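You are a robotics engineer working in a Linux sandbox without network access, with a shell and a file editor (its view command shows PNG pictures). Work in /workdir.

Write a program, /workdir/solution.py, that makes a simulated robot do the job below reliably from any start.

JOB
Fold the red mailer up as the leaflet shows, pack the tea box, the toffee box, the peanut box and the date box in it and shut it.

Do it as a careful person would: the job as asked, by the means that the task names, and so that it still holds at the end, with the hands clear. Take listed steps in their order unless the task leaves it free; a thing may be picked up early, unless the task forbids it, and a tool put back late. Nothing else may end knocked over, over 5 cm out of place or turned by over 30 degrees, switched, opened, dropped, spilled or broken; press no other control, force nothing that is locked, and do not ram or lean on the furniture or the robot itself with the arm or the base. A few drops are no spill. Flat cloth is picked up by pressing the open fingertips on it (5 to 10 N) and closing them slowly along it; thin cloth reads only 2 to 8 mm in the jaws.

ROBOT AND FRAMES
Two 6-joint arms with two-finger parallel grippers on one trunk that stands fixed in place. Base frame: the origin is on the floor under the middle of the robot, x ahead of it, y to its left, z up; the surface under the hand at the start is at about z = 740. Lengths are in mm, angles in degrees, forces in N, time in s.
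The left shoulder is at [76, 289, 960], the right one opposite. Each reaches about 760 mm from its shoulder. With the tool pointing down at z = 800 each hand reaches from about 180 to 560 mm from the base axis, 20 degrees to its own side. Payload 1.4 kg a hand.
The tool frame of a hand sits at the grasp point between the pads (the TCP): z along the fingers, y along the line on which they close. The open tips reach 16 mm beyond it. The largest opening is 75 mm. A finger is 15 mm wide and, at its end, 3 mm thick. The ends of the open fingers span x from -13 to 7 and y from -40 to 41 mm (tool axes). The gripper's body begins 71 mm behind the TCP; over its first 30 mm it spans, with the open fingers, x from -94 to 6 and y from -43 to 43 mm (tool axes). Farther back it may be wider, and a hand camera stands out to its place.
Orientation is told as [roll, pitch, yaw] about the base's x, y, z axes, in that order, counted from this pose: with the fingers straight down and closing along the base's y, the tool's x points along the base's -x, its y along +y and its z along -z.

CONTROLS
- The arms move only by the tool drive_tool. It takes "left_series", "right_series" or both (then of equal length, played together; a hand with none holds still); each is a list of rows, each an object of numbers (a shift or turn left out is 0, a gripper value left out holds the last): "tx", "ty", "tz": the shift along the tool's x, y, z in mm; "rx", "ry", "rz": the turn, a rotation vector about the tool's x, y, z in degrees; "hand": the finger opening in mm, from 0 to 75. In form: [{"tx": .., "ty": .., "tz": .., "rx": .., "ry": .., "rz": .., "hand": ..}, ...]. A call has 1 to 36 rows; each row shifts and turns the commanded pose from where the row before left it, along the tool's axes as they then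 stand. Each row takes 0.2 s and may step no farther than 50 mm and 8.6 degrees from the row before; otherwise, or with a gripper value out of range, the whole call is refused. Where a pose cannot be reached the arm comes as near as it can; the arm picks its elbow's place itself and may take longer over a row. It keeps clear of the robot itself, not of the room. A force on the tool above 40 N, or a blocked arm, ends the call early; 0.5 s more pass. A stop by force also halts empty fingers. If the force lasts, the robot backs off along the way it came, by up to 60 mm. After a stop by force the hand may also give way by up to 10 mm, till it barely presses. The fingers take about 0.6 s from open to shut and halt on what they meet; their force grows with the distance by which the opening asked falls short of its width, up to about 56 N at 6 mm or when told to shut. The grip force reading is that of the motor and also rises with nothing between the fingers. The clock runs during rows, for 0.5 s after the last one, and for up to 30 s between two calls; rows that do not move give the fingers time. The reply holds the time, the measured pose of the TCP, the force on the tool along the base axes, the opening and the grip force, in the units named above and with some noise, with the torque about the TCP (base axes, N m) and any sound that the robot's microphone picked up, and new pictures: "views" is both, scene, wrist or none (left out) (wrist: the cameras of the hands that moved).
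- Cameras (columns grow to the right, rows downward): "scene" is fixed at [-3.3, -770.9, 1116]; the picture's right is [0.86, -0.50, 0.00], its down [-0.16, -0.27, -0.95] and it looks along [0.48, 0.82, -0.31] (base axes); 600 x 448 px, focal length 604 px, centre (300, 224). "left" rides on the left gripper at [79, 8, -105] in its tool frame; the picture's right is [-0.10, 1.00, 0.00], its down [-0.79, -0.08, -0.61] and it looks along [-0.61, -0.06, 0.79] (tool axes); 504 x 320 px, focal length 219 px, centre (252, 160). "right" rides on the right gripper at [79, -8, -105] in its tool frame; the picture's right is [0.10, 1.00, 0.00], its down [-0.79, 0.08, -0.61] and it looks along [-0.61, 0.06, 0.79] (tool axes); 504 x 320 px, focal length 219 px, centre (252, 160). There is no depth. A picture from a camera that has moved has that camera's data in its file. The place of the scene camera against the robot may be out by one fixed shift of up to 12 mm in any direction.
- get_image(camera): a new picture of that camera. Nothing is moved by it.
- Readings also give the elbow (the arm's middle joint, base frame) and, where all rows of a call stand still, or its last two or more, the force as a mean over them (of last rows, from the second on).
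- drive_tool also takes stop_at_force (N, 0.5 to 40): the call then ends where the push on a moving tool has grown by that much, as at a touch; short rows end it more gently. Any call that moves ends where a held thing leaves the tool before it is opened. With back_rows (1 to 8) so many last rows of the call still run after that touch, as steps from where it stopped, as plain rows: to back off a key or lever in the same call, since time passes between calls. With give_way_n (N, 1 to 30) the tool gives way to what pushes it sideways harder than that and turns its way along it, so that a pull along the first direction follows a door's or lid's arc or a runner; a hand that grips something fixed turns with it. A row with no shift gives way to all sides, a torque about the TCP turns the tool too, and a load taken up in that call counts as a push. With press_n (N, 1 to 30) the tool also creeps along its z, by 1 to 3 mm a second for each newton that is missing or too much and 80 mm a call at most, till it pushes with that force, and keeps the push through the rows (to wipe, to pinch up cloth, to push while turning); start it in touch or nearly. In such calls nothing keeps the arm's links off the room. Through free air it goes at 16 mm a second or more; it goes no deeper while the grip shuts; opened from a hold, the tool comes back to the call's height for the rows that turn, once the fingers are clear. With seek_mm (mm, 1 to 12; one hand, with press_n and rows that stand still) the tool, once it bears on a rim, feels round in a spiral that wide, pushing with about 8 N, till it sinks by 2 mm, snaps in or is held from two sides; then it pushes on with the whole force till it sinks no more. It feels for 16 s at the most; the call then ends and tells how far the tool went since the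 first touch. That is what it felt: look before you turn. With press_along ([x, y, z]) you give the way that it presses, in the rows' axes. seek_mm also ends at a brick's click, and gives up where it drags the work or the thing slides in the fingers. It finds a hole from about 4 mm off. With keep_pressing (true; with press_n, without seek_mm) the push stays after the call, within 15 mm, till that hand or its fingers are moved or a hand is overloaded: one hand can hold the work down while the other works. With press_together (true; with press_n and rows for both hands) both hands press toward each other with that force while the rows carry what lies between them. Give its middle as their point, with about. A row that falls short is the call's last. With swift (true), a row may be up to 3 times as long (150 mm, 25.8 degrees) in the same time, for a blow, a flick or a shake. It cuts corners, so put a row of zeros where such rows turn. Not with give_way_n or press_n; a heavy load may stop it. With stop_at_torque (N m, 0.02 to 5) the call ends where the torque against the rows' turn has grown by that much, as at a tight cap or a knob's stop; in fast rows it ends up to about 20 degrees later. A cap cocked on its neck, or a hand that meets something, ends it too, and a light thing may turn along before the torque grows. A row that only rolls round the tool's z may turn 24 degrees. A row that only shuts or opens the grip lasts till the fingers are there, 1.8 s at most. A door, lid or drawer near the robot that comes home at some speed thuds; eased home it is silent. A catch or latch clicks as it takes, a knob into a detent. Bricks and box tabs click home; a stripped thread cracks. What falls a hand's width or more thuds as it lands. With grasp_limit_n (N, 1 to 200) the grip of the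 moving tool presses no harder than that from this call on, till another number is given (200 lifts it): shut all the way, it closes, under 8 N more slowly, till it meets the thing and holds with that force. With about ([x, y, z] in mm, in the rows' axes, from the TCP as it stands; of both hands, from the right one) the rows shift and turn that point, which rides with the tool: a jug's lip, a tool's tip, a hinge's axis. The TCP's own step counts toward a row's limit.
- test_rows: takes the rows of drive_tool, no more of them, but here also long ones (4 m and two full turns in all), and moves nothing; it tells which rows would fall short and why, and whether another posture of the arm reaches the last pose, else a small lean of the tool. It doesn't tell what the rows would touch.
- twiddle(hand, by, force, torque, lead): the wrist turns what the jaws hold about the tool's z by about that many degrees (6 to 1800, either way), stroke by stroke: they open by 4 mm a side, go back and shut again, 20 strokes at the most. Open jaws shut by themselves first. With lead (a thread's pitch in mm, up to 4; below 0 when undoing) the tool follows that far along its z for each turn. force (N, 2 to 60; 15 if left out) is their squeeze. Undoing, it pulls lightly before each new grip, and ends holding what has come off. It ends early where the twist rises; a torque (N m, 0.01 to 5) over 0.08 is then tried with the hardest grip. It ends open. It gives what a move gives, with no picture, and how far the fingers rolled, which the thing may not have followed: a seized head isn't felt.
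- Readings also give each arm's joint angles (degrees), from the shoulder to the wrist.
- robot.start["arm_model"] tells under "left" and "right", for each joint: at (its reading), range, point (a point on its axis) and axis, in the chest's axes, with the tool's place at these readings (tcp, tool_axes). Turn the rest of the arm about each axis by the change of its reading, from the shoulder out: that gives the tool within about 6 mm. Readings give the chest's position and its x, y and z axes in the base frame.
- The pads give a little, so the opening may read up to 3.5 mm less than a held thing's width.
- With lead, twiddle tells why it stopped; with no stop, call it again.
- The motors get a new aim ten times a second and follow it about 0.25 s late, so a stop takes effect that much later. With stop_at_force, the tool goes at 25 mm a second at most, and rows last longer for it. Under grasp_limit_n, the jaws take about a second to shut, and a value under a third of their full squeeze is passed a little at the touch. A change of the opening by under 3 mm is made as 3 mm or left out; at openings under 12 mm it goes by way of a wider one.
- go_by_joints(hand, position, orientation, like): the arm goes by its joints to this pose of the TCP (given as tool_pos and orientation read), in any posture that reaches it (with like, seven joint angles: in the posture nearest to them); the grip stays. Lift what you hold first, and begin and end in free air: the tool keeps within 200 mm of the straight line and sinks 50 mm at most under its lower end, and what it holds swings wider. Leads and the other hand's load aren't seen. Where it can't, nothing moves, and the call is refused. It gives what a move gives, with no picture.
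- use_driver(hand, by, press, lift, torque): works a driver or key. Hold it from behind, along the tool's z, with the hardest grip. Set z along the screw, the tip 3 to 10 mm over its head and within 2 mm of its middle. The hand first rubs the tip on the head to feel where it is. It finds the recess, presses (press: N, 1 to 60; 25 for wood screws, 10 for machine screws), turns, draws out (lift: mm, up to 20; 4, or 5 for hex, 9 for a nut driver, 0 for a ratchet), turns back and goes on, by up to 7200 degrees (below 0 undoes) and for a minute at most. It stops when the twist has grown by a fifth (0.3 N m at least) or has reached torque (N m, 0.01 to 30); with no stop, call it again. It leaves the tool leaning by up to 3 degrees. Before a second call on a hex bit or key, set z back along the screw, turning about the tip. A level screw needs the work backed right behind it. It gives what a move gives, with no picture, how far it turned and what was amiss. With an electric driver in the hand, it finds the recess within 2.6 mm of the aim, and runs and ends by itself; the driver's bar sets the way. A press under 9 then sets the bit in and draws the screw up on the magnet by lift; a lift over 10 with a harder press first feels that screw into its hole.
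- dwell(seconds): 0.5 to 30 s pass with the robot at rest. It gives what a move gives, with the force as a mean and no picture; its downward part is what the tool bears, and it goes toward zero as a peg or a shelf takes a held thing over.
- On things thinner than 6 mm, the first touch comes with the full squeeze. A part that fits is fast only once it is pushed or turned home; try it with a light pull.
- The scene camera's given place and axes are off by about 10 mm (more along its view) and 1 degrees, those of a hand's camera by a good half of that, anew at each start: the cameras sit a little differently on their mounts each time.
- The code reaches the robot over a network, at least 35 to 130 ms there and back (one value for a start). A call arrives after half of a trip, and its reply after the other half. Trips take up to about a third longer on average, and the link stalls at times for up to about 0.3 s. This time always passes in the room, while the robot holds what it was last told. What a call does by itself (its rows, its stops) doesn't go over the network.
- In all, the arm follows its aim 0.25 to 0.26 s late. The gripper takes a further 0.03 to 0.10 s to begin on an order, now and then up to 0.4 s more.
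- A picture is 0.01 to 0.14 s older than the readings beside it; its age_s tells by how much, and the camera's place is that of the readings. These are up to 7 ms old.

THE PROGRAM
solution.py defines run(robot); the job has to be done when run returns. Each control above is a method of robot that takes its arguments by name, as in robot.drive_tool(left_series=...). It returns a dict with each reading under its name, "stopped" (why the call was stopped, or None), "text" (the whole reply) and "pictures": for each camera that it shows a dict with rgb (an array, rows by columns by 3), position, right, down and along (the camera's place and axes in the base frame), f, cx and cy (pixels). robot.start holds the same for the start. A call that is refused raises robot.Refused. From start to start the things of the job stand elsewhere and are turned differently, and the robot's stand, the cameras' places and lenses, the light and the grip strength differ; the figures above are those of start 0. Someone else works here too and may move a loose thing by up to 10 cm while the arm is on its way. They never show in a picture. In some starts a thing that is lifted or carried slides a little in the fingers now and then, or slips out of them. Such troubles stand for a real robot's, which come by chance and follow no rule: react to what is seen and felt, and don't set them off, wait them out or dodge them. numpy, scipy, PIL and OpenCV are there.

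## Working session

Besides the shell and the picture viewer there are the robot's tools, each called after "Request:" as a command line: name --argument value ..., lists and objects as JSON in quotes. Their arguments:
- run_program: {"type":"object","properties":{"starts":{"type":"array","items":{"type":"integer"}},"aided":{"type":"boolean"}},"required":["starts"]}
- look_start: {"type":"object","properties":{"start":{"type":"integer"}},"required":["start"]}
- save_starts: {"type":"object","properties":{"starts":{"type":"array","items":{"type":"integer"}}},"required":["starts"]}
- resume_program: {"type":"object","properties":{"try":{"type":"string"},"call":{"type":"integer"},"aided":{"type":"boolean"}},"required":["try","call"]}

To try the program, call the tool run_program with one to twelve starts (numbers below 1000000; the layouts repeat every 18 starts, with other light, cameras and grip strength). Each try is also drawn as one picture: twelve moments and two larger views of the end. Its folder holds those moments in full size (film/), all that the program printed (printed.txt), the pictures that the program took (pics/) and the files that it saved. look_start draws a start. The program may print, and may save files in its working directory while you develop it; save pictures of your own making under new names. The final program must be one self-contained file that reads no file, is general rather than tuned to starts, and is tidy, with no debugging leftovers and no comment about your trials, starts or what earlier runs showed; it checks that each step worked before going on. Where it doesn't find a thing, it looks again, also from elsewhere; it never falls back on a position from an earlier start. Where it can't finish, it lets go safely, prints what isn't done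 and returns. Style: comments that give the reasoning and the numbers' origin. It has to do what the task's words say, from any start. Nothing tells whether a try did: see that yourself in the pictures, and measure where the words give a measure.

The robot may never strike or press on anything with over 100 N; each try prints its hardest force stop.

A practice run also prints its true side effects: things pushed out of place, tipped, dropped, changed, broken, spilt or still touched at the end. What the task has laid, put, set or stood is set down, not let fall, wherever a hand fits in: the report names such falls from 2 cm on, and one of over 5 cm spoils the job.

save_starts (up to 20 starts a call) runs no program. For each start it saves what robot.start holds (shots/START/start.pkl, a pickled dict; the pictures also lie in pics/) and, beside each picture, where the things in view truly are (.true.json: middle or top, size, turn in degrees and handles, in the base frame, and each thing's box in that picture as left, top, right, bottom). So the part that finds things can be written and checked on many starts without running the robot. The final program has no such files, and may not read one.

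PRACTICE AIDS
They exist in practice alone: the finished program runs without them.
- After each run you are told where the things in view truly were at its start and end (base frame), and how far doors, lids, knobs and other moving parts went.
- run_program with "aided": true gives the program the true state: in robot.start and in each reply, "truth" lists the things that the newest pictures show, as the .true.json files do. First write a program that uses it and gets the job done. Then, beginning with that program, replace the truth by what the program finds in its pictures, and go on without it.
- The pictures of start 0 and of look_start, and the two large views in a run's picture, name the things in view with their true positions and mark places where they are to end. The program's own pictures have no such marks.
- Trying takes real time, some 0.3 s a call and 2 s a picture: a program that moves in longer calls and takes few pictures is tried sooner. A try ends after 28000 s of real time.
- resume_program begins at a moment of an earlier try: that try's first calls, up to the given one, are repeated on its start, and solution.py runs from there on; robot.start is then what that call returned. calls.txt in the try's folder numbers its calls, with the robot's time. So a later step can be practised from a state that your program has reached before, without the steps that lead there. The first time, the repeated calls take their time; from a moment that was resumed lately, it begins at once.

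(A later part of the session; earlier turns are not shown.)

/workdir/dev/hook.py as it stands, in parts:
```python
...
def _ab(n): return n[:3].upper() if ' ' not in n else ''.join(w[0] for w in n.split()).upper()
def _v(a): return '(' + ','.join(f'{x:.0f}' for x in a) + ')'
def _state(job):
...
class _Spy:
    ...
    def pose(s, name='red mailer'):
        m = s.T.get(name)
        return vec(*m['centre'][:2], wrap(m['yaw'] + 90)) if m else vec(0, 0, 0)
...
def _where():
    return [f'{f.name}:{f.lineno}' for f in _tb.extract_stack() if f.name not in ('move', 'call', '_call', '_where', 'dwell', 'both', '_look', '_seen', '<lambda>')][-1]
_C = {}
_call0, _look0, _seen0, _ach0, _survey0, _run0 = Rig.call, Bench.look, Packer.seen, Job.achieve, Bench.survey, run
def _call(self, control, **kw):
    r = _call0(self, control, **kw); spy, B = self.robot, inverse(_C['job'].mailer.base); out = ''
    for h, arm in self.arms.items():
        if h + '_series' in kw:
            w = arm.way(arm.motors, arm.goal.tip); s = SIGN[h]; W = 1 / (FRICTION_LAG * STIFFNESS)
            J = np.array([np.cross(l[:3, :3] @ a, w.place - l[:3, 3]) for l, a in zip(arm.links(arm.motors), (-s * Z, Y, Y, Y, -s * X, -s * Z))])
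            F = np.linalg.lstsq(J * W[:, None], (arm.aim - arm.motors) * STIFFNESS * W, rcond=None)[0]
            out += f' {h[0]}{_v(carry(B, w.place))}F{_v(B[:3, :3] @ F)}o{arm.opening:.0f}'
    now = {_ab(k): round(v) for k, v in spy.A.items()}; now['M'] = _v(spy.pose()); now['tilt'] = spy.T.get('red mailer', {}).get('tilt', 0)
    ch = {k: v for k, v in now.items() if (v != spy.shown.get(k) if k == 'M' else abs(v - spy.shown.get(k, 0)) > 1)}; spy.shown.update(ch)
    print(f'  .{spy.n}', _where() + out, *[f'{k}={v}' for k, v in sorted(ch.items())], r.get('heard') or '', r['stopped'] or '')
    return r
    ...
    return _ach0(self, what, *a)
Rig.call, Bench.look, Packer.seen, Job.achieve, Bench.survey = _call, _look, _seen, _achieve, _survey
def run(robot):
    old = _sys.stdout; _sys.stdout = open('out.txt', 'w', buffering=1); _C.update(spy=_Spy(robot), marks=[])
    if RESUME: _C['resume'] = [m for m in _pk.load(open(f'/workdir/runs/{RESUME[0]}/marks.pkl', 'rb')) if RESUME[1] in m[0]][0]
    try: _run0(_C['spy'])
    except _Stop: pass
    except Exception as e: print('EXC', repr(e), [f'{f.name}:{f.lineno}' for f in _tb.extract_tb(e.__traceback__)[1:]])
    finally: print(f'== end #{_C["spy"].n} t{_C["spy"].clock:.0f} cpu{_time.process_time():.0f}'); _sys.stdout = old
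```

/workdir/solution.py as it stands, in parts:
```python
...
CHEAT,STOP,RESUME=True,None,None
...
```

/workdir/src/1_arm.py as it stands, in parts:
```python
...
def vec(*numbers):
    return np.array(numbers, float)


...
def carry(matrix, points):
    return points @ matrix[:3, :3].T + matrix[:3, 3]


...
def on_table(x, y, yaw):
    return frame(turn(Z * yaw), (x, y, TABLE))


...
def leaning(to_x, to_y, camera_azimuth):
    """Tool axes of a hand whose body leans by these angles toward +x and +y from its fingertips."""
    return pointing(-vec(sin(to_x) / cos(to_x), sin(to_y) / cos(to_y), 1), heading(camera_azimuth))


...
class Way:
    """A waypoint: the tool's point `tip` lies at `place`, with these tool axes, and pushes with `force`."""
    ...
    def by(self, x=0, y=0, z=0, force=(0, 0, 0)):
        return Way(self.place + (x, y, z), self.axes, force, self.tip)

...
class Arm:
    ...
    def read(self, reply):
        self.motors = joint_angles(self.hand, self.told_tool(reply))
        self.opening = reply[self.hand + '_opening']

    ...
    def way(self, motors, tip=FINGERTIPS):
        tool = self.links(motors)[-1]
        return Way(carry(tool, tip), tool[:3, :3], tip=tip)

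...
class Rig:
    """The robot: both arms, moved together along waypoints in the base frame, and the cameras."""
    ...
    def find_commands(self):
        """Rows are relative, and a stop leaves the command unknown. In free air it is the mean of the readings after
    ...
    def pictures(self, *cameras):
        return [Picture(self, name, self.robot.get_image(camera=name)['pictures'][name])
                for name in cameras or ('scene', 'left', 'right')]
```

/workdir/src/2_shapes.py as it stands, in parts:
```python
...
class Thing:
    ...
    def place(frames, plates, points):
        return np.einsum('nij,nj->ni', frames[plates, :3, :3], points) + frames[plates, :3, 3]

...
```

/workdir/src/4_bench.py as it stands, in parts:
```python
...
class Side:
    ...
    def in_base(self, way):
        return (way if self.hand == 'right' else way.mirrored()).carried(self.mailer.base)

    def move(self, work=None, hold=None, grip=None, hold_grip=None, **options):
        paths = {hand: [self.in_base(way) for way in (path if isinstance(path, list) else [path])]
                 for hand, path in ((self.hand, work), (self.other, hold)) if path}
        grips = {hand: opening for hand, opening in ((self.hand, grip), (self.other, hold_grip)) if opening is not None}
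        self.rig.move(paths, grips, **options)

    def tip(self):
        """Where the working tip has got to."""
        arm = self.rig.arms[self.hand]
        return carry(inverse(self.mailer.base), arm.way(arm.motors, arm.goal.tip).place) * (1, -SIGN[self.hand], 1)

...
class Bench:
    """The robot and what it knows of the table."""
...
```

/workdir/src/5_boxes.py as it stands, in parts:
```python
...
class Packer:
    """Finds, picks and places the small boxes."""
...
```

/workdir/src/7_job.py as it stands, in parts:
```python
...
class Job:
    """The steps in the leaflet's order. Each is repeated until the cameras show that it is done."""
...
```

```bash
cd /workdir; sed -n 1,31p dev/steps.py | cut -c1-240; for r in runs/03[5-9]* runs/04[0-4]*; do echo $r $(grep -c . $r/out.txt 2>/dev/null) $(grep -m1 -n "up" $r/out.txt 2>/dev/null| cut -c1-100); done; head -14 runs/038_start17/out.txt | cut -c1-220
```

```text
from core import *
def ori(tx,ty,xaz): return axes(V(-np.tan(np.radians(tx)),-np.tan(np.radians(ty)),-1),x=dirn(xaz))
def padtip(R,e,op): return V(7,-np.sign(R[:,1]@e)*op/2,16)
Z=V(0,0,1)
class Hinge:
    def __init__(s,c,out,n=Z): s.c=np.array(c,float); s.o=np.array(out,float); s.n=np.array(n,float); s.k=np.cross(s.o,s.n)
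    def G(s,a): return Rv(s.k*a)
    def pt(s,a,r,side=(0,0,0),off=1.5): return s.c+s.G(a)@(s.o*r-off*s.n)+side
    def F(s,a,N,Ft): return s.G(a)@(Ft*s.n-N*s.o)
FW=Hinge((-51.5,0,1.5),(-1,0,0)); BW=Hinge((51.5,0,1.5),(1,0,0))
def Y(y): return V(0,y,0)
def drag(b,x,y=0):
    c=V(55,0,3); R=lean(-40,25,ydir=50); w=Way(c,R); d=inv(b.B)@V(x,y,740,1)
    b.move(left=[w.by(z=40),w.by(z=5)],right=Way((-30,-200,130),lean(30,25,xdir=-120)),grip={'left':0})
    b.move(left=[w.by(F=(0,0,-2)),w.by(F=(0,0,-7)),w.by(d[0],d[1],F=V(0,0,-7)+3*unit([d[0],d[1],0])),w.by(d[0],d[1],F=(0,0,-1)),w.by(d[0],d[1],30)],mm=10)
    b.st('left','dragged')
    if b.dry: b.B=T(None,[x,y,740])
    b.fix()
def hold(b,h,w,N=22,up=50,**kw):
    b.move(**{h:[w.by(z=up,A={}),w.by(z=10,A={})]},grip={h:0,**kw.pop('grip',{})},**kw)
    b.move(**{h:[w.by(z=-4),w.by(z=-2,F=(0,0,-N))]},mm=10); b.st(h,'hold')
    return lambda x=0,y=0: w.by(z=-2,F=(x,y,-N))
def letgo(b,h,w,*up,**kw):
    b.move(**{h:[w.by(z=-2),w.by(z=5)]+[w.by(*u,A={}) for u in up]},mm=25,**kw)
def engage(b,h,w,e,gap=8):
    s=w.by(*(-gap*e)[:2])
    b.move(**{h:[s.by(z=8,A={}),s.by(z=2),s.by(z=-6)]},mm=8); b.st(h,'touch')
    z=b.now(h).p[2] if not b.dry else 0
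    b.move(**{h:[s.by(z=z,F=e+V(0,0,-3)),w.by(*(3*e)[:2],z,F=2.5*e+V(0,0,-3))]},mm=5); b.st(h,'slide')
    d=b.now(h).p-w.p
    return (d@e)*e+V(0,0,d[2]) if not b.dry else V(0,0,0)
runs/035_start17 18
runs/036_start17 14
runs/037_start17 19 14:== mark upright 127
runs/038_start17 44 4:8 up r [-97. -16.4 32.5] F [ 7.2 -1.5 1.4] op30 [411, 7, 741] -90.0 FW=34
runs/039_start17 38 36: ! stopped in row 29 (right hand): the arm was blocked (forearm on something outside); the comm
runs/040_start17 32
runs/041_start17 27
runs/042_start17 37
runs/043_start17 62 59:243 up l [ 8.7 11.2 95.8] F [ 1.1 -1.4 -3.5] op60 [382, -5, 742] -86.0 FW=91 LID=87 TF=26
runs/044_start17 62 59:242 up l [-14.9 -1. 76.6] F [ 1.4 -1.3 -2.4] op56 [402, 10, 741] -88.0 LID=92 TF=88
4 hold l [-12.6  12.9  -0.5] F [  0.1  -0.4 -21.7] op0 [411, 7, 741] -90.0  
5 touch r [-121.8  -14.6   -4.6] F [ 0.4  0.4 -1.1] op30 [411, 7, 741] -90.0  
6 slide r [-110.5  -16.2   -4.1] F [ 2.7  0.4 -3.8] op29 [411, 7, 741] -90.0  
8 up r [-97.  -16.4  32.5] F [ 7.2 -1.5  1.4] op30 [411, 7, 741] -90.0  FW=34
9 set r [-120.3  -16.    21.8] F [ 0.5  0.2 -0.3] op30 [411, 7, 741] -90.0  FW=15
11 under r [-111.8  -55.2   -1. ] F [1.4 0.1 0.5] op0 [411, 7, 741] -90.0  FW=13
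12 40 r [-101.7  -54.8   21.1] F [ 4.2 -0.1  0.8] op0 [411, 7, 741] -90.0  FW=34
13 84 r [-70.6 -56.   44.7] F [ 6.1  1.3 -5.1] op0 [411, 7, 741] -90.0  FW=72
14 free r [-111.8  -85.8   57.1] F [-0.1 -0.2  0.4] op0 [411, 7, 741] -90.0  FW=35
== mark frontlift 15
18 hold l [ 1.1 22.6 -1.6] F [  0.5   0.2 -22.6] op0 [411, 7, 741] -90.0  
19 touch r [ 201.6 -109.2   -4.5] F [-0.   0.1  0. ] op50 [411, 7, 741] -90.0  
20 slide r [ 192.9 -106.4   -5.2] F [-2.5  1.1 -3.6] op50 [411, 7, 741] -90.0  
22 first r [ 169.4 -104.7   72.9] F [-5.3  3.2 -1.1] op51 [411, 7, 741] -90.0  BW=22 LID=13 RLW=12
```

```bash
cd /workdir; ls runs/046_start1 runs/046_start1/film; sed -n 188,194p runs/046_start1/calls.txt | cut -c1-400; cat dev/mont.py; cat p
```

```text
runs/046_start1:
calls.txt
film
film.png
looks.pkl
marks.pkl
out.txt
pics
printed.txt
solution.py

runs/046_start1/film:
00_0s.png
01_23s.png
02_42s.png
03_68s.png
04_93s.png
05_132s.png
06_163s.png
07_214s.png
08_250s.png
09_307s.png
10_342s.png
11_374s.png
188 280.9 s drive_tool
189 283.7 s drive_tool
190 285.2 s drive_tool
191 287.2 s drive_tool
192 289.6 s drive_tool
193 294.0 s drive_tool
194 296.0 s drive_tool
import sys,glob,cv2,numpy as np,os
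def mont(files,out,cols=3,scale=1.0,crop=None):
    ims=[]
    for f in files:
        im=cv2.imread(f) if isinstance(f,str) else f
        if crop: im=im[crop[1]:crop[3],crop[0]:crop[2]]
        im=cv2.resize(im,None,fx=scale,fy=scale,interpolation=cv2.INTER_CUBIC if scale>1 else cv2.INTER_AREA)
        if isinstance(f,str): cv2.putText(im,os.path.basename(f)[:-4],(3,14),0,0.5,(0,255,255),1)
        ims.append(im)
    h=max(i.shape[0] for i in ims); w=max(i.shape[1] for i in ims)
    rows=(len(ims)+cols-1)//cols
    W=np.zeros((rows*h,cols*w,3),np.uint8)
    for k,i in enumerate(ims): W[k//cols*h:k//cols*h+i.shape[0],k%cols*w:k%cols*w+i.shape[1]]=i
    cv2.imwrite(out,W)
if __name__=='__main__':
    import argparse
    p=argparse.ArgumentParser(); p.add_argument('f',nargs='+'); p.add_argument('-c',type=int,default=3); p.add_argument('-s',type=float,default=1); p.add_argument('-x',default=None); p.add_argument('-o',default='/workdir/tmp/m.png')
    a=p.parse_args(); mont(a.f,a.o,a.c,a.s,[int(v) for v in a.x.split(',')] if a.x else None)
#!/bin/bash
cd /workdir; D=$(ls -d /workdir/runs/* | tail -1); python3 dev/mont.py $(ls $D/pics/*.png | grep -v 000_ | tail -${1:-6}) "${@:2}"
```

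```bash
cd /workdir; python3 - <<'E'
s=open('dev/hook.py').read()
s=s.replace("Rig.call, Bench.look, Packer.seen, Job.achieve, Bench.survey = _call,","""_move0 = Rig.move
def _move(self, paths=None, grips=None, *a, wait=0, **kw):
    if not (SPLIT and paths and any(w in _where() for w in SPLIT.split(','))): return _move0(self, paths, grips, *a, wait=wait, **kw)
    n = max(map(len, paths.values()))
    for i in range(n): _move0(self, {h: [p[min(i, len(p) - 1)]] for h, p in paths.items()}, grips, *a, wait=wait * (i == n - 1), **kw)
Rig.move = _move
Rig.call, Bench.look, Packer.seen, Job.achieve, Bench.survey = _call,""")
s=s.replace("('move', 'call',","('move', '_move', '<genexpr>', 'call',")
s=s.replace("""out += f' {h[0]}{_v(carry(B, w.place))}F{_v(B[:3, :3] @ F)}o{arm.opening:.0f}'""","""out += f' {h[0]}{_v(carry(B, w.place), FINE)}F{_v(B[:3, :3] @ F, FINE)}o{arm.opening:.0f}'""")
s=s.replace("def _v(a): return '(' + ','.join(f'{x:.0f}' for x in a) + ')'","def _v(a, d=0): return '(' + ','.join(f'{x:.{d}f}' for x in a) + ')'")
s=s.replace("    finally: print(f'== end","    finally: print(f'== end")
s=s.replace("def run(robot):\n    old","if EXTRA: exec(EXTRA)\ndef run(robot):\n    old")
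open('dev/hook.py','w').write(s)
m=open('mk').read()
m=m.replace("""s+=f"CHEAT,STOP,RESUME={'cheat' in o},{o.get('stop')!r},{R!r}\\n\"""","""X=o.get('x') and open(o['x']).read()
    s+=f"CHEAT,STOP,RESUME,SPLIT,FINE,EXTRA={'cheat' in o},{o.get('stop')!r},{R!r},{o.get('split')!r},{int('fine' in o)},{X!r}\\n\"""")
open('mk','w').write(m)
E
cat > tmp/x1.py <<'E'
_steps0 = Job.steps
Job.steps = lambda self: [(a, b, c, 1) for a, b, c, d in _steps0(self)]
E
./mk cheat resume=046_start1:"lift the front" split=lift_front,catch_edge fine x=tmp/x1.py stop="lift the back"
```

```text
('lift the front wall', 187)
```

Request:
resume_program --try "046_start1" --call 187 --aided true

```text
start 1: the program ran to its end; ended at 274 s after 0 calls; force stops 0; side effects: none; picture: runs/047_start1/film.png
truly, at the start (base frame, mm): red mailer middle [469.0, 4.0, 741.0], turned 43.0 degrees; tea box middle [638.0, 319.0, 749.0], turned -48.0 degrees; red mailer inside top [466.0, 7.0, 743.0], turned 43.0 degrees; toffee box middle [456.0, 323.0, 749.0], turned 57.0 degrees; peanut box middle [606.0, -313.0, 749.0], turned 139.0 degrees; date box middle [466.0, -256.0, 749.0], turned -109.0 degrees; red mailer left inner wall middle [329.0, -125.0, 741.0], turned to -0.0 degrees (shut 90.0, open 0.0); red mailer left wall top middle [353.0, -103.0, 741.0], turned to -0.0 degrees (shut 90.0, open 0.0); red mailer left outer wall middle [378.0, -80.0, 741.0], turned to -0.0 degrees (shut 90.0, open 0.0); red mailer left back ear middle [332.0, -13.0, 741.0], turned to 0.0 degrees (shut 90.0, open 0.0); red mailer left front ear middle [441.0, -132.0, 741.0], turned to -0.0 degrees (shut 90.0, open 0.0); red mailer left lid wing middle [282.0, 53.0, 741.0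], turned to 0.0 degrees (shut 90.0, open 0.0); red mailer back wall middle [413.0, 64.0, 741.0], turned to -0.0 degrees (shut 90.0, open 0.0); red mailer front wall middle [525.0, -56.0, 741.0], turned to 0.0 degrees (shut 90.0, open 0.0); red mailer lid middle [359.0, 123.0, 741.0], turned to -0.0 degrees (shut 90.0, open 0.0); red mailer tuck flap middle [307.0, 180.0, 741.0], turned to -0.0 degrees (shut 90.0, open 0.0)
truly, at the end (base frame, mm): red mailer middle [423.0, 1.0, 742.0], turned -88.0 degrees; tea box middle [485.0, 353.0, 749.0], turned -90.0 degrees; red mailer inside top [427.0, 1.0, 743.0], turned -88.0 degrees; toffee box middle [406.0, 351.0, 749.0], turned 90.0 degrees; peanut box middle [495.0, -347.0, 749.0], turned 91.0 degrees; date box middle [411.0, -345.0, 749.0], turned -89.0 degrees; red mailer left wall top middle [418.0, 159.0, 742.0], turned to 0.0 degrees (shut 90.0, open 0.0); red mailer left inner wall middle [417.0, 192.0, 742.0], turned to -0.0 degrees (shut 90.0, open 0.0); red mailer right inner wall middle [429.0, -190.0, 742.0], turned to 0.0 degrees (shut 90.0, open 0.0); red mailer right wall top middle [428.0, -157.0, 742.0], turned to 0.0 degrees (shut 90.0, open 0.0); red mailer left outer wall middle [419.0, 125.0, 741.0], turned to -0.0 degrees (shut 90.0, open 0.0); red mailer right outer wall middle [427.0, -123.0, 741.0], turned to -0.0 degrees (shut 90.0, open 0.0); red mailer right front ear middle [346.0, -114.0, 742.0], turned to 0.0 degrees (shut 90.0, open 0.0); red mailer left front ear middle [339.0, 111.0, 742.0], turned to 0.0 degrees (shut 90.0, open 0.0); red mailer left back ear middle [500.0, 116.0, 742.0], turned to 0.0 degrees (shut 90.0, open 0.0); red mailer right back ear middle [507.0, -109.0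, 742.0], turned to 0.1 degrees (shut 90.0, open 0.0)
truly, parts that move: red mailer left inner wall turns from 90 (shut) to 0 (open) degrees: -0 at the start, -0 to -0 on the way, -0 at the end; red mailer left wall top turns from 90 (shut) to 0 (open) degrees: -0 at the start, -0 to -0 on the way, 0 at the end; red mailer left outer wall turns from 90 (shut) to 0 (open) degrees: -0 at the start, -0 to -0 on the way, -0 at the end; red mailer left back ear turns from 90 (shut) to 0 (open) degrees: 0 at the start, 0 to 0.1 on the way, 0 at the end; red mailer left front ear turns from 90 (shut) to 0 (open) degrees: -0 at the start, -0 to -0 on the way, 0 at the end; red mailer left lid wing turns from 90 (shut) to 0 (open) degrees: 0 at the start, 0 to 0.1 on the way, 0.1 at the end; red mailer back wall turns from 90 (shut) to 0 (open) degrees: -0 at the start, -0 to -0 on the way, 0 at the end; red mailer front wall turns from 90 (shut) to 0 (open) degrees: 0 at the start, 0 to 0 on the way, 0 at the end
```

```bash
cd /workdir; cat runs/047*/out.txt
```

```text
EXC KeyError('left') ['run:1535', '__init__:1449', '__init__:775', '__init__:286', '__init__:196']
== end #0 t274 cpu1
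```

```bash
cd /workdir; python3 - <<'E'
s=open('dev/hook.py').read()
s=s.replace("    try: _run0(_C['spy'])","    if RESUME: _C['spy'].start = _pk.load(open('/workdir/shots/0/start.pkl', 'rb'))\n    try: _run0(_C['spy'])")
open('dev/hook.py','w').write(s)
E
ls shots/0; ./mk cheat resume=046_start1:"lift the front" split=lift_front,catch_edge fine x=tmp/x1.py stop="lift the back"
```

```text
pics
start.pkl
('lift the front wall', 187)
```

Request:
resume_program --try "046_start1" --call 187 --aided true

```text
start 1: the program ran to its end; ended at 317 s after 35 calls; force stops 0; side effects: none; picture: runs/048_start1/film.png
truly, at the start (base frame, mm): red mailer middle [469.0, 4.0, 741.0], turned 43.0 degrees; tea box middle [638.0, 319.0, 749.0], turned -48.0 degrees; red mailer inside top [466.0, 7.0, 743.0], turned 43.0 degrees; toffee box middle [456.0, 323.0, 749.0], turned 57.0 degrees; peanut box middle [606.0, -313.0, 749.0], turned 139.0 degrees; date box middle [466.0, -256.0, 749.0], turned -109.0 degrees; red mailer left inner wall middle [329.0, -125.0, 741.0], turned to -0.0 degrees (shut 90.0, open 0.0); red mailer left wall top middle [353.0, -103.0, 741.0], turned to -0.0 degrees (shut 90.0, open 0.0); red mailer left outer wall middle [378.0, -80.0, 741.0], turned to -0.0 degrees (shut 90.0, open 0.0); red mailer left back ear middle [332.0, -13.0, 741.0], turned to 0.0 degrees (shut 90.0, open 0.0); red mailer left front ear middle [441.0, -132.0, 741.0], turned to -0.0 degrees (shut 90.0, open 0.0); red mailer left lid wing middle [282.0, 53.0, 741.0], turned to 0.0 degrees (shut 90.0, open 0.0); red mailer back wall middle [413.0, 64.0, 741.0], turned to -0.0 degrees (shut 90.0, open 0.0); red mailer front wall middle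 [525.0, -56.0, 741.0], turned to 0.0 degrees (shut 90.0, open 0.0); red mailer lid middle [359.0, 123.0, 741.0], turned to -0.0 degrees (shut 90.0, open 0.0); red mailer tuck flap middle [307.0, 180.0, 741.0], turned to -0.0 degrees (shut 90.0, open 0.0)
truly, at the end (base frame, mm): red mailer middle [421.0, -1.0, 741.0], turned -88.0 degrees; tea box middle [485.0, 353.0, 749.0], turned -90.0 degrees; red mailer inside top [425.0, 0.0, 743.0], turned -88.0 degrees; toffee box middle [406.0, 351.0, 749.0], turned 90.0 degrees; peanut box middle [495.0, -347.0, 749.0], turned 91.0 degrees; date box middle [411.0, -345.0, 749.0], turned -89.0 degrees; red mailer right inner wall middle [428.0, -191.0, 742.0], turned to 0.0 degrees (shut 90.0, open 0.0); red mailer right wall top middle [427.0, -158.0, 742.0], turned to 0.0 degrees (shut 90.0, open 0.0); red mailer left inner wall middle [414.0, 190.0, 742.0], turned to -0.0 degrees (shut 90.0, open 0.0); red mailer left wall top middle [415.0, 157.0, 742.0], turned to 0.0 degrees (shut 90.0, open 0.0); red mailer right outer wall middle [425.0, -124.0, 742.0], turned to 0.0 degrees (shut 90.0, open 0.0); red mailer left outer wall middle [416.0, 123.0, 742.0], turned to 0.0 degrees (shut 90.0, open 0.0); red mailer right front ear middle [344.0, -116.0, 742.0], turned to 0.0 degrees (shut 90.0, open 0.0); red mailer left front ear middle [336.0, 109.0, 742.0], turned to 0.0 degrees (shut 90.0, open 0.0); red mailer left back ear middle [497.0, 115.0, 742.0], turned to 0.0 degrees (shut 90.0, open 0.0); red mailer right back ear middle [506.0, -110.0, 742.0], turned to 0.1 degrees (shut 90.0, open 0.0)
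truly, parts that move: red mailer left inner wall turns from 90 (shut) to 0 (open) degrees: -0 at the start, -0 to -0 on the way, -0 at the end; red mailer left wall top turns from 90 (shut) to 0 (open) degrees: -0 at the start, -0 to -0 on the way, 0 at the end; red mailer left outer wall turns from 90 (shut) to 0 (open) degrees: -0 at the start, -0 to -0 on the way, 0 at the end; red mailer left back ear turns from 90 (shut) to 0 (open) degrees: 0 at the start, 0 to 0 on the way, 0 at the end; red mailer left front ear turns from 90 (shut) to 0 (open) degrees: -0 at the start, -0 to -0 on the way, 0 at the end; red mailer left lid wing turns from 90 (shut) to 0 (open) degrees: 0 at the start, 0 to 0 on the way, 0 at the end; red mailer back wall turns from 90 (shut) to 0 (open) degrees: -0 at the start, -0 to -0 on the way, 0 at the end; red mailer front wall turns from 90 (shut) to 0 (open) degrees: 0 at the start, 0 to 9.8 on the way, 0 at the end
```

```bash
cd /workdir; cat runs/048*/out.txt
```

```text
== lift the front wall #187 t274
  .188 press:1112 l(-11.6,10.8,13.2)F(-0.1,-0.5,-1.0)o30 r(-121.1,-13.1,29.9)F(-0.3,-0.6,1.5)o32 M=(423,1,2)  
  .189 press:1113 l(-7.7,14.1,-1.6)F(-0.3,-0.7,-21.6)o0 M=(421,-1,2)  
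  .190 catch_edge:1143 r(-121.7,-14.8,5.9)F(-1.0,-1.3,3.9)o29  
  .191 catch_edge:1143 r(-122.1,-14.6,0.8)F(-0.8,-1.1,3.1)o29  
  .192 catch_edge:1143 r(-121.8,-14.4,-0.7)F(0.8,1.0,-2.8)o29  
  .193 catch_edge:1145 r(-120.7,-15.9,-0.3)F(0.4,-0.4,-1.5)o29  
  .194 catch_edge:1145 r(-111.5,-17.3,-0.6)F(2.8,0.5,-3.5)o29  
  .195 lift_front:1168 l(-11.3,14.5,-2.3)F(-4.2,-0.4,-21.4)o0 r(-108.4,-17.6,1.0)F(7.6,0.9,-2.8)o29  
  .196 lift_front:1169 l(-12.5,14.7,-2.2)F(-5.2,-0.7,-22.0)o0 r(-108.0,-17.4,4.8)F(6.8,-0.1,2.7)o29 FRO=3  
  .197 lift_front:1169 l(-12.5,14.7,-2.3)F(-5.2,-0.7,-22.0)o0 r(-106.7,-17.3,12.6)F(7.0,-0.3,4.2)o30 FRO=10  
  .198 lift_front:1169 l(-12.6,14.7,-2.3)F(-5.1,-0.7,-21.9)o0 r(-48.6,-3.4,53.9)F(2.7,2.0,-3.7)o29 FRO=0  
  .199 lift_front:1169 l(-12.6,14.7,-2.3)F(-5.1,-0.7,-21.9)o0 r(-45.8,-3.7,57.0)F(-0.0,-0.3,0.3)o29  
  .200 lift_front:1169 l(-12.6,14.7,-2.3)F(-5.1,-0.7,-21.9)o0 r(-44.0,-6.8,60.3)F(-0.5,-0.6,0.8)o29  
  .201 lift_front:1169 l(-12.6,14.7,-2.3)F(-5.1,-0.7,-21.9)o0 r(-44.5,-11.5,60.2)F(-1.2,-0.9,1.9)o29  
  .202 lift_front:1170 l(-7.6,14.8,-1.0)F(-0.5,-0.8,-22.1)o0 r(-54.1,-3.9,56.0)F(0.7,0.5,-1.3)o29  
  .203 lift_front:1170 l(-7.6,14.7,-1.0)F(-0.5,-0.8,-22.1)o0 r(-96.7,-12.5,25.4)F(-1.1,-1.4,3.2)o29  
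  .204 lift_front:1170 l(-7.6,14.6,-1.0)F(-0.5,-0.8,-22.1)o0 r(-118.6,-15.7,27.0)F(-0.5,-0.3,1.3)o29  
  .205 lift_front:1172 r(-143.2,-54.4,37.8)F(-0.5,-0.6,1.7)o16  
  .206 lift_front:1173 r(-129.2,-55.1,2.2)F(-0.2,-0.1,0.9)o0  
  .207 lift_front:1173 r(-103.1,-53.2,6.6)F(-0.1,-0.3,0.7)o0  
  .208 lift_front:1174 l(-11.8,14.5,-1.8)F(-4.2,-0.6,-21.8)o0 r(-72.1,-43.0,33.5)F(0.5,0.8,-1.6)o0  
  .209 lift_front:1174 l(-11.6,14.4,-1.9)F(-4.2,-0.5,-21.7)o0 r(-69.1,-45.1,44.0)F(-0.5,-0.5,0.8)o0  
  .210 lift_front:1174 l(-11.7,14.5,-2.0)F(-4.2,-0.5,-21.6)o0 r(-61.2,-46.2,53.6)F(-0.3,-0.6,0.8)o0  
  .211 lift_front:1174 l(-11.7,14.4,-2.0)F(-4.2,-0.5,-21.6)o0 r(-49.0,-49.2,57.7)F(-1.2,-1.2,2.5)o0  
  .212 lift_front:1174 l(-11.7,14.4,-1.9)F(-4.2,-0.5,-21.6)o0 r(-38.7,-50.8,58.2)F(-0.8,-1.1,2.2)o0  
  .213 lift_front:1176 l(-7.2,14.9,-0.8)F(-0.5,-0.5,-21.3)o0 r(-78.5,-53.1,42.9)F(-0.5,-0.9,1.8)o0  
  .214 lift_front:1176 l(-7.3,15.1,-1.0)F(-0.6,-0.7,-21.6)o0 r(-106.1,-55.5,19.9)F(-0.8,-1.3,3.0)o0  
  .215 lift_front:1176 l(-7.3,15.1,-1.0)F(-0.6,-0.7,-21.6)o0 r(-112.6,-84.5,63.5)F(-0.4,-0.5,1.1)o0  
  .216 lift_front:1179 l(-8.8,11.0,8.2)F(-0.5,-1.3,-2.6)o0 r(-86.1,-174.7,121.4)F(-1.0,-1.1,3.3)o0  
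  .217 lift_front:1179 l(-10.3,11.9,9.1)F(-0.4,-1.2,-2.2)o0 r(-86.1,-174.6,121.5)F(-0.8,-1.0,2.8)o0  
  .218 lift_front:1179 l(-11.8,41.2,80.5)F(-0.2,-0.5,-1.1)o0 r(-86.1,-174.6,121.5)F(-0.8,-1.0,2.8)o0  
  .219 lift_front:1180 l(-8.5,176.1,206.1)F(0.1,-0.1,-1.4)o75 r(-13.2,-174.6,204.3)F(-0.4,0.1,3.3)o75 BAC=2 FRO=2  
 look 222 (409,-2,2) d(0,1,0) s0.98 FRO=-0/2 0.3s
Giving up: it didn't work in 1 tries. Not done: lift the front wall; lift the back wall; stand the back wall up; stand the front wall up; fold the right ears in; fold the left ears in; roll and lock the left wall; roll and lock the right wall; pack the four boxes; fold the tuck in; fold the right wing in; fold the left wing in; shut the lid.
== end #222 t316 cpu1
```

```bash
cd /workdir; cat > tmp/x2.py <<'E'
def _fric(job):
    b = job.bench; side = job.right; spy = _C['spy']
    if not RESUME:
        b.rig.find_commands(); b.rig.pictures('scene'); p = spy.pose(); mid = carry(on_table(*p), vec(0, 0, 0)); b.mailer.pose = vec(mid[0], mid[1], 0)
    spot = Way((0, 40, 3), leaning(0, 25, 90))
    side.move(Way((0, -60, 120), leaning(0, -20, -90)), [spot.by(z=100), spot.by(z=30)], grip=0, hold_grip=0)
    def down(hand, w):
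        arm = b.rig.arms[hand]; W = side.in_base(w)
        for z in range(10, -50, -6):
            b.rig.move({hand: [W.by(z=z)]}, mm=8); h = arm.way(arm.motors).place[2] - W.place[2]
            if h - z > 5: return w.by(z=h)
    spot = down('left', spot); side.move(hold=spot.by(force=-26 * Z))
    for name, ax in (('vert', leaning(0, 0, -90)), ('camunder', leaning(0, -25, -90)), ('back', leaning(-20, -10, -90))):
        w = Way((15, -45, 3), ax); side.move(w.by(z=30)); w = down('right', w)
        side.move([w.by(force=-12 * Z)], mm=10)
        print('MU', name)
        for k in (6, 9, 12): side.move([w.by(force=(-k, 0, -12))], spot.by(force=(k * .0, 0, -26)), mm=5)
        t = side.tip(); side.move([Way(t, ax), Way(t, ax).by(z=30)])
    side.move(Way((0, -160, 120), leaning(0, -20, -90)))
    print('MU table'); side.move(hold=spot.by(force=(0, 0, -12)))
    for k in (4, 8, 12): side.move(hold=spot.by(force=(-k, 0, -12)), mm=5)
    side.move(hold=spot.by(z=50))
Job.steps = lambda self: [('lift the front wall', lambda: _fric(self), lambda: False, 1)]
E
./mk cheat fine x=tmp/x2.py
```

```text
(no output)
```

Request:
run_program --starts '[1,17,0,4]' --aided true

```text
start 1: the program ran to its end; ended at 19 s after 11 calls; force stops 0; side effects: none; picture: runs/049_start1/film.png
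truly, at the start (base frame, mm): red mailer middle [469.0, 4.0, 741.0], turned 43.0 degrees; tea box middle [638.0, 319.0, 749.0], turned -48.0 degrees; red mailer inside top [466.0, 7.0, 743.0], turned 43.0 degrees; toffee box middle [456.0, 323.0, 749.0], turned 57.0 degrees; peanut box middle [606.0, -313.0, 749.0], turned 139.0 degrees; date box middle [466.0, -256.0, 749.0], turned -109.0 degrees; red mailer left inner wall middle [329.0, -125.0, 741.0], turned to -0.0 degrees (shut 90.0, open 0.0); red mailer left wall top middle [353.0, -103.0, 741.0], turned to -0.0 degrees (shut 90.0, open 0.0); red mailer left outer wall middle [378.0, -80.0, 741.0], turned to -0.0 degrees (shut 90.0, open 0.0); red mailer left back ear middle [332.0, -13.0, 741.0], turned to 0.0 degrees (shut 90.0, open 0.0); red mailer left front ear middle [441.0, -132.0, 741.0], turned to -0.0 degrees (shut 90.0, open 0.0); red mailer left lid wing middle [282.0, 53.0, 741.0], turned to 0.0 degrees (shut 90.0, open 0.0); red mailer back wall middle [413.0, 64.0, 741.0], turned to -0.0 degrees (shut 90.0, open 0.0); red mailer front wall middle [525.0, -56.0, 741.0], turned to 0.0 degrees (shut 90.0, open 0.0); red mailer lid middle [359.0, 123.0, 741.0], turned to -0.0 degrees (shut 90.0, open 0.0); red mailer tuck flap middle [307.0, 180.0, 741.0], turned to -0.0 degrees (shut 90.0, open 0.0)
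truly, at the end (base frame, mm): red mailer middle [469.0, 4.0, 741.0], turned 43.0 degrees; tea box middle [638.0, 319.0, 749.0], turned -48.0 degrees; red mailer inside top [466.0, 7.0, 743.0], turned 43.0 degrees; toffee box middle [456.0, 323.0, 749.0], turned 57.0 degrees; peanut box middle [606.0, -313.0, 749.0], turned 139.0 degrees; date box middle [466.0, -256.0, 749.0], turned -109.0 degrees; red mailer left front ear middle [441.0, -132.0, 741.0], turned to -0.0 degrees (shut 90.0, open 0.0); red mailer right lid wing middle [436.0, 194.0, 741.0], turned to 0.0 degrees (shut 90.0, open 0.0); red mailer right back ear middle [497.0, 139.0, 741.0], turned to 0.0 degrees (shut 90.0, open 0.0); red mailer left wall top middle [353.0, -103.0, 741.0], turned to -0.0 degrees (shut 90.0, open 0.0); red mailer left outer wall middle [378.0, -80.0, 741.0], turned to -0.0 degrees (shut 90.0, open 0.0); red mailer lid middle [359.0, 123.0, 741.0], turned to -0.0 degrees (shut 90.0, open 0.0); red mailer left inner wall middle [329.0, -125.0, 741.0], turned to -0.0 degrees (shut 90.0, open 0.0); red mailer back wall middle [413.0, 64.0, 741.0], turned to -0.0 degrees (shut 90.0, open 0.0); red mailer tuck flap middle [307.0, 180.0, 741.0], turned to -0.0 degrees (shut 90.0, open 0.0); red mailer front wall middle [525.0, -56.0, 741.0], turned to 0.0 degrees (shut 90.0, open 0.0)
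truly, parts that move: red mailer left inner wall turns from 90 (shut) to 0 (open) degrees: -0 at the start, -0 to -0 on the way, -0 at the end; red mailer left wall top turns from 90 (shut) to 0 (open) degrees: -0 at the start, -0 to -0 on the way, -0 at the end; red mailer left outer wall turns from 90 (shut) to 0 (open) degrees: -0 at the start, -0 to -0 on the way, -0 at the end; red mailer left back ear turns from 90 (shut) to 0 (open) degrees: 0 at the start, 0 to 0 on the way, 0 at the end; red mailer left front ear turns from 90 (shut) to 0 (open) degrees: -0 at the start, -0 to -0 on the way, -0 at the end; red mailer left lid wing turns from 90 (shut) to 0 (open) degrees: 0 at the start, 0 to 0 on the way, 0 at the end; red mailer back wall turns from 90 (shut) to 0 (open) degrees: -0 at the start, -0 to -0 on the way, -0 at the end; red mailer front wall turns from 90 (shut) to 0 (open) degrees: 0 at the start, 0 to 0 on the way, 0 at the end

start 17: the program ran to its end; ended at 22 s after 15 calls; force stops 0; side effects: none; picture: runs/049_start17/film.png
truly, at the start (base frame, mm): red mailer middle [432.0, 25.0, 741.0], turned -90.0 degrees; tea box middle [442.0, 459.0, 749.0], turned -10.0 degrees; red mailer inside top [436.0, 25.0, 743.0], turned -90.0 degrees; toffee box middle [561.0, 333.0, 749.0], turned 17.0 degrees; peanut box middle [483.0, -364.0, 749.0], turned -113.0 degrees; date box middle [665.0, -302.0, 749.0], turned 169.0 degrees; red mailer left front ear middle [352.0, 137.0, 741.0], turned to -0.0 degrees (shut 90.0, open 0.0); red mailer front wall middle [351.0, 25.0, 741.0], turned to 0.0 degrees (shut 90.0, open 0.0); red mailer left outer wall middle [433.0, 149.0, 741.0], turned to -0.0 degrees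 (shut 90.0, open 0.0); red mailer left wall top middle [433.0, 182.0, 741.0], turned to -0.0 degrees (shut 90.0, open 0.0); red mailer left inner wall middle [433.0, 215.0, 741.0], turned to -0.0 degrees (shut 90.0, open 0.0); red mailer left back ear middle [513.0, 137.0, 741.0], turned to 0.0 degrees (shut 90.0, open 0.0); red mailer right front ear middle [351.0, -88.0, 741.0], turned to -0.0 degrees (shut 90.0, open 0.0); red mailer back wall middle [514.0, 24.0, 741.0], turned to -0.0 degrees (shut 90.0, open 0.0); red mailer right outer wall middle [432.0, -99.0, 741.0], turned to -0.0 degrees (shut 90.0, open 0.0); red mailer left lid wing middle [595.0, 128.0, 741.0], turned to 0.0 degrees (shut 90.0, open 0.0)
truly, at the end (base frame, mm): red mailer middle [372.0, 80.0, 742.0], turned -89.0 degrees; tea box middle [442.0, 459.0, 749.0], turned -10.0 degrees; red mailer inside top [376.0, 80.0, 743.0], turned -89.0 degrees; toffee box middle [561.0, 333.0, 749.0], turned 17.0 degrees; peanut box middle [483.0, -364.0, 749.0], turned -113.0 degrees; date box middle [665.0, -302.0, 749.0], turned 169.0 degrees; red mailer left outer wall middle [371.0, 204.0, 742.0], turned to 0.0 degrees (shut 90.0, open 0.0); red mailer left back ear middle [451.0, 194.0, 742.0], turned to 0.0 degrees (shut 90.0, open 0.0); red mailer left wall top middle [370.0, 238.0, 742.0], turned to -0.0 degrees (shut 90.0, open 0.0); red mailer left inner wall middle [370.0, 271.0, 742.0], turned to -0.0 degrees (shut 90.0, open 0.0); red mailer left front ear middle [290.0, 192.0, 742.0], turned to 0.0 degrees (shut 90.0, open 0.0); red mailer right inner wall middle [374.0, -111.0, 742.0], turned to -0.0 degrees (shut 90.0, open 0.0); red mailer left lid wing middle [533.0, 186.0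, 742.0], turned to 0.0 degrees (shut 90.0, open 0.0); red mailer back wall middle [454.0, 81.0, 742.0], turned to -0.0 degrees (shut 90.0, open 0.0); red mailer right wall top middle [374.0, -78.0, 742.0], turned to -0.0 degrees (shut 90.0, open 0.0); red mailer right outer wall middle [373.0, -44.0, 742.0], turned to 0.0 degrees (shut 90.0, open 0.0)
truly, parts that move: red mailer left front ear turns from 90 (shut) to 0 (open) degrees: -0 at the start, -0 to -0 on the way, 0 at the end; red mailer front wall turns from 90 (shut) to 0 (open) degrees: 0 at the start, 0 to 0 on the way, 0 at the end; red mailer left outer wall turns from 90 (shut) to 0 (open) degrees: -0 at the start, -0 to -0 on the way, 0 at the end; red mailer left wall top turns from 90 (shut) to 0 (open) degrees: -0 at the start, -0 to -0 on the way, -0 at the end; red mailer left inner wall turns from 90 (shut) to 0 (open) degrees: -0 at the start, -0 to -0 on the way, -0 at the end; red mailer left back ear turns from 90 (shut) to 0 (open) degrees: 0 at the start, 0 to 0 on the way, 0 at the end; red mailer right front ear turns from 90 (shut) to 0 (open) degrees: -0 at the start, -0 to -0 on the way, 0 at the end; red mailer back wall turns from 90 (shut) to 0 (open) degrees: -0 at the start, -0 to -0 on the way, -0 at the end

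start 0: the program ran to its end; ended at 18 s after 11 calls; force stops 0; side effects: none; picture: runs/049_start0/film.png
truly, at the start (base frame, mm): red mailer middle [434.0, -33.0, 741.0], turned -116.0 degrees; tea box middle [622.0, 195.0, 749.0], turned 154.0 degrees; red mailer inside top [438.0, -34.0, 743.0], turned -116.0 degrees; toffee box middle [391.0, 245.0, 749.0], turned -84.0 degrees; peanut box middle [538.0, -379.0, 749.0], turned 90.0 degrees; date box middle [623.0, -273.0, 749.0], turned -30.0 degrees; red mailer front wall middle [361.0, 4.0, 741.0], turned to 0.0 degrees (shut 90.0, open 0.0); red mailer left front ear middle [412.0, 104.0, 741.0], turned to -0.0 degrees (shut 90.0, open 0.0); red mailer right front ear middle [312.0, -98.0, 741.0], turned to -0.0 degrees (shut 90.0, open 0.0); red mailer left outer wall middle [489.0, 78.0, 741.0], turned to -0.0 degrees (shut 90.0, open 0.0); red mailer right wall top middle [364.0, -174.0, 741.0], turned to -0.0 degrees (shut 90.0, open 0.0); red mailer right outer wall middle [379.0, -144.0, 741.0], turned to -0.0 degrees (shut 90.0, open 0.0); red mailer right inner wall middle [349.0, -204.0, 741.0], turned to -0.0 degrees (shut 90.0, open 0.0); red mailer left wall top middle [504.0, 109.0, 741.0], turned to -0.0 degrees (shut 90.0, open 0.0); red mailer left inner wall middle [519.0, 138.0, 741.0], turned to -0.0 degrees (shut 90.0, open 0.0); red mailer right back ear middle [456.0, -169.0, 741.0], turned to 0.0 degrees (shut 90.0, open 0.0)
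truly, at the end (base frame, mm): red mailer middle [434.0, -33.0, 741.0], turned -116.0 degrees; tea box middle [622.0, 195.0, 749.0], turned 154.0 degrees; red mailer inside top [438.0, -34.0, 743.0], turned -116.0 degrees; toffee box middle [391.0, 245.0, 749.0], turned -84.0 degrees; peanut box middle [538.0, -379.0, 749.0], turned 90.0 degrees; date box middle [623.0, -273.0, 749.0], turned -30.0 degrees; red mailer left front ear middle [412.0, 104.0, 741.0], turned to -0.0 degrees (shut 90.0, open 0.0); red mailer right back ear middle [456.0, -169.0, 741.0], turned to 0.0 degrees (shut 90.0, open 0.0); red mailer right wall top middle [364.0, -174.0, 741.0], turned to -0.0 degrees (shut 90.0, open 0.0); red mailer right inner wall middle [349.0, -204.0, 741.0], turned to -0.0 degrees (shut 90.0, open 0.0); red mailer right outer wall middle [379.0, -144.0, 741.0], turned to -0.0 degrees (shut 90.0, open 0.0); red mailer left wall top middle [504.0, 109.0, 741.0], turned to -0.0 degrees (shut 90.0, open 0.0); red mailer left outer wall middle [489.0, 78.0, 741.0], turned to -0.0 degrees (shut 90.0, open 0.0); red mailer left inner wall middle [519.0, 138.0, 741.0], turned to -0.0 degrees (shut 90.0, open 0.0); red mailer right lid wing middle [533.0, -198.0, 741.0], turned to 0.0 degrees (shut 90.0, open 0.0); red mailer front wall middle [361.0, 4.0, 741.0], turned to 0.0 degrees (shut 90.0, open 0.0)
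truly, parts that move: red mailer front wall turns from 90 (shut) to 0 (open) degrees: 0 at the start, 0 to 0 on the way, 0 at the end; red mailer left front ear turns from 90 (shut) to 0 (open) degrees: -0 at the start, -0 to -0 on the way, -0 at the end; red mailer right front ear turns from 90 (shut) to 0 (open) degrees: -0 at the start, -0 to -0 on the way, -0 at the end; red mailer left outer wall turns from 90 (shut) to 0 (open) degrees: -0 at the start, -0 to -0 on the way, -0 at the end; red mailer right wall top turns from 90 (shut) to 0 (open) degrees: -0 at the start, -0 to -0 on the way, -0 at the end; red mailer right outer wall turns from 90 (shut) to 0 (open) degrees: -0 at the start, -0 to -0 on the way, -0 at the end; red mailer right inner wall turns from 90 (shut) to 0 (open) degrees: -0 at the start, -0 to -0 on the way, -0 at the end; red mailer left wall top turns from 90 (shut) to 0 (open) degrees: -0 at the start, -0 to -0 on the way, -0 at the end

start 4: the program ran to its end; ended at 19 s after 11 calls; force stops 0; side effects: none; picture: runs/049_start4/film.png
truly, at the start (base frame, mm): red mailer middle [457.0, -67.0, 741.0], turned -80.0 degrees; tea box middle [487.0, 401.0, 749.0], turned -152.0 degrees; red mailer inside top [461.0, -67.0, 743.0], turned -80.0 degrees; toffee box middle [437.0, 235.0, 749.0], turned 126.0 degrees; peanut box middle [382.0, -335.0, 749.0], turned 51.0 degrees; date box middle [505.0, -340.0, 749.0], turned 153.0 degrees; red mailer right front ear middle [398.0, -192.0, 741.0], turned to -0.0 degrees (shut 90.0, open 0.0); red mailer front wall middle [377.0, -82.0, 741.0], turned to 0.0 degrees (shut 90.0, open 0.0); red mailer right outer wall middle [480.0, -189.0, 741.0],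 turned to -0.0 degrees (shut 90.0, open 0.0); red mailer right wall top middle [486.0, -223.0, 741.0], turned to -0.0 degrees (shut 90.0, open 0.0); red mailer right inner wall middle [492.0, -255.0, 741.0], turned to -0.0 degrees (shut 90.0, open 0.0); red mailer right back ear middle [557.0, -163.0, 742.0], turned to -0.0 degrees (shut 90.0, open 0.0); red mailer left front ear middle [358.0, 29.0, 741.0], turned to -0.0 degrees (shut 90.0, open 0.0); red mailer back wall middle [538.0, -53.0, 742.0], turned to 0.0 degrees (shut 90.0, open 0.0); red mailer left outer wall middle [435.0, 55.0, 741.0], turned to -0.0 degrees (shut 90.0, open 0.0); red mailer right lid wing middle [636.0, -141.0, 742.0], turned to 0.0 degrees (shut 90.0, open 0.0)
truly, at the end (base frame, mm): red mailer middle [457.0, -67.0, 741.0], turned -80.0 degrees; tea box middle [487.0, 401.0, 749.0], turned -152.0 degrees; red mailer inside top [461.0, -67.0, 743.0], turned -80.0 degrees; toffee box middle [437.0, 235.0, 749.0], turned 126.0 degrees; peanut box middle [382.0, -335.0, 749.0], turned 51.0 degrees; date box middle [505.0, -340.0, 749.0], turned 153.0 degrees; red mailer left wall top middle [429.0, 88.0, 741.0], turned to -0.0 degrees (shut 90.0, open 0.0); red mailer left inner wall middle [423.0, 120.0, 741.0], turned to -0.0 degrees (shut 90.0, open 0.0); red mailer right wall top middle [486.0, -223.0, 741.0], turned to -0.0 degrees (shut 90.0, open 0.0); red mailer right front ear middle [398.0, -192.0, 741.0], turned to -0.0 degrees (shut 90.0, open 0.0); red mailer left outer wall middle [435.0, 55.0, 741.0], turned to -0.0 degrees (shut 90.0, open 0.0); red mailer right inner wall middle [492.0, -255.0, 741.0], turned to -0.0 degrees (shut 90.0, open 0.0); red mailer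 right outer wall middle [480.0, -189.0, 741.0], turned to -0.0 degrees (shut 90.0, open 0.0); red mailer left back ear middle [516.0, 58.0, 742.0], turned to 0.0 degrees (shut 90.0, open 0.0); red mailer left front ear middle [358.0, 29.0, 741.0], turned to -0.0 degrees (shut 90.0, open 0.0); red mailer right back ear middle [557.0, -163.0, 742.0], turned to -0.0 degrees (shut 90.0, open 0.0)
truly, parts that move: red mailer right front ear turns from 90 (shut) to 0 (open) degrees: -0 at the start, -0 to -0 on the way, -0 at the end; red mailer front wall turns from 90 (shut) to 0 (open) degrees: 0 at the start, 0 to 0 on the way, 0 at the end; red mailer right outer wall turns from 90 (shut) to 0 (open) degrees: -0 at the start, -0 to -0 on the way, -0 at the end; red mailer right wall top turns from 90 (shut) to 0 (open) degrees: -0 at the start, -0 to -0 on the way, -0 at the end; red mailer right inner wall turns from 90 (shut) to 0 (open) degrees: -0 at the start, -0 to -0 on the way, -0 at the end; red mailer right back ear turns from 90 (shut) to 0 (open) degrees: -0 at the start, -0 to -0 on the way, -0 at the end; red mailer left front ear turns from 90 (shut) to 0 (open) degrees: -0 at the start, -0 to -0 on the way, -0 at the end; red mailer back wall turns from 90 (shut) to 0 (open) degrees: 0 at the start, 0 to 0 on the way, 0 at the end
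```

```bash
cd /workdir; for r in runs/049*; do echo $r; grep -A3 "^MU\|EXC\|Trying" $r/out.txt | sed 's/  \.[0-9]* _fric:[0-9]*//; s/ l([^ ]* r(/ r(/; s/o0//' | tr '\n' ' ' | sed 's/-- /\n/g'; echo; done
```

```text
runs/049_start0
Trying to lift the front wall: left hand out of reach, approached as far as the arm can   .5 withdraw:790 l(1.1,43.3,36.4)F(0.1,0.3,-0.2)o12     .6 withdraw:791 l(0.8,101.5,148.2)F(0.5,0.3,-1.4)o12     .7 withdraw:790 r(-3.4,-65.1,120.9)F(0.2,-0.2,-0.4)o12   
runs/049_start1
Trying to lift the front wall: left hand out of reach, approached as far as the arm can   .5 withdraw:790 l(-2.5,40.1,36.6)F(-0.1,0.1,0.4)o12     .6 withdraw:791 l(-2.2,102.0,149.1)F(0.2,-0.2,-0.9)o12     .7 withdraw:790 r(3.3,-59.4,122.7)F(0.3,0.2,-2.1)o12   
runs/049_start17
Trying to lift the front wall: right hand out of reach, approached as far as the arm can   .10 withdraw:790 l(-2.6,45.9,1.1)F(-0.2,-0.2,-0.4)o11   The left hand is hindered on its way out: left hand out of reach, approached as far as the arm can   .11 withdraw:790 r(7.7,-60.7,85.5)F(-0.1,-0.3,-0.4)o12   
runs/049_start4
Trying to lift the front wall: left hand out of reach, approached as far as the arm can   .5 withdraw:790 l(-2.6,40.8,44.9)F(0.1,-0.1,-0.3)o12     .6 withdraw:791 l(-2.6,101.1,149.3)F(0.5,-0.3,-2.0)o12     .7 withdraw:790 r(0.2,-61.8,119.0)F(-0.2,-0.3,0.4)o12   
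```

```bash
cd /workdir; sed -i 's/spot = Way((0, 40, 3)/spot = Way((0, 100, 3)/; s/Way((0, -60, 120)/Way((0, -100, 120)/; s/w = Way((15, -45, 3), ax)/w = Way((0, -110, 3), ax)/; s/w.by(force=(-k, 0, -12))\]/w.by(force=(0, k, -12))]/; s/for k in (6, 9, 12)/for k in (6, 9, 12, 15)/' tmp/x2.py; ./mk cheat fine x=tmp/x2.py resume=046_start1:"lift the front"
```

```text
('lift the front wall', 187)
```

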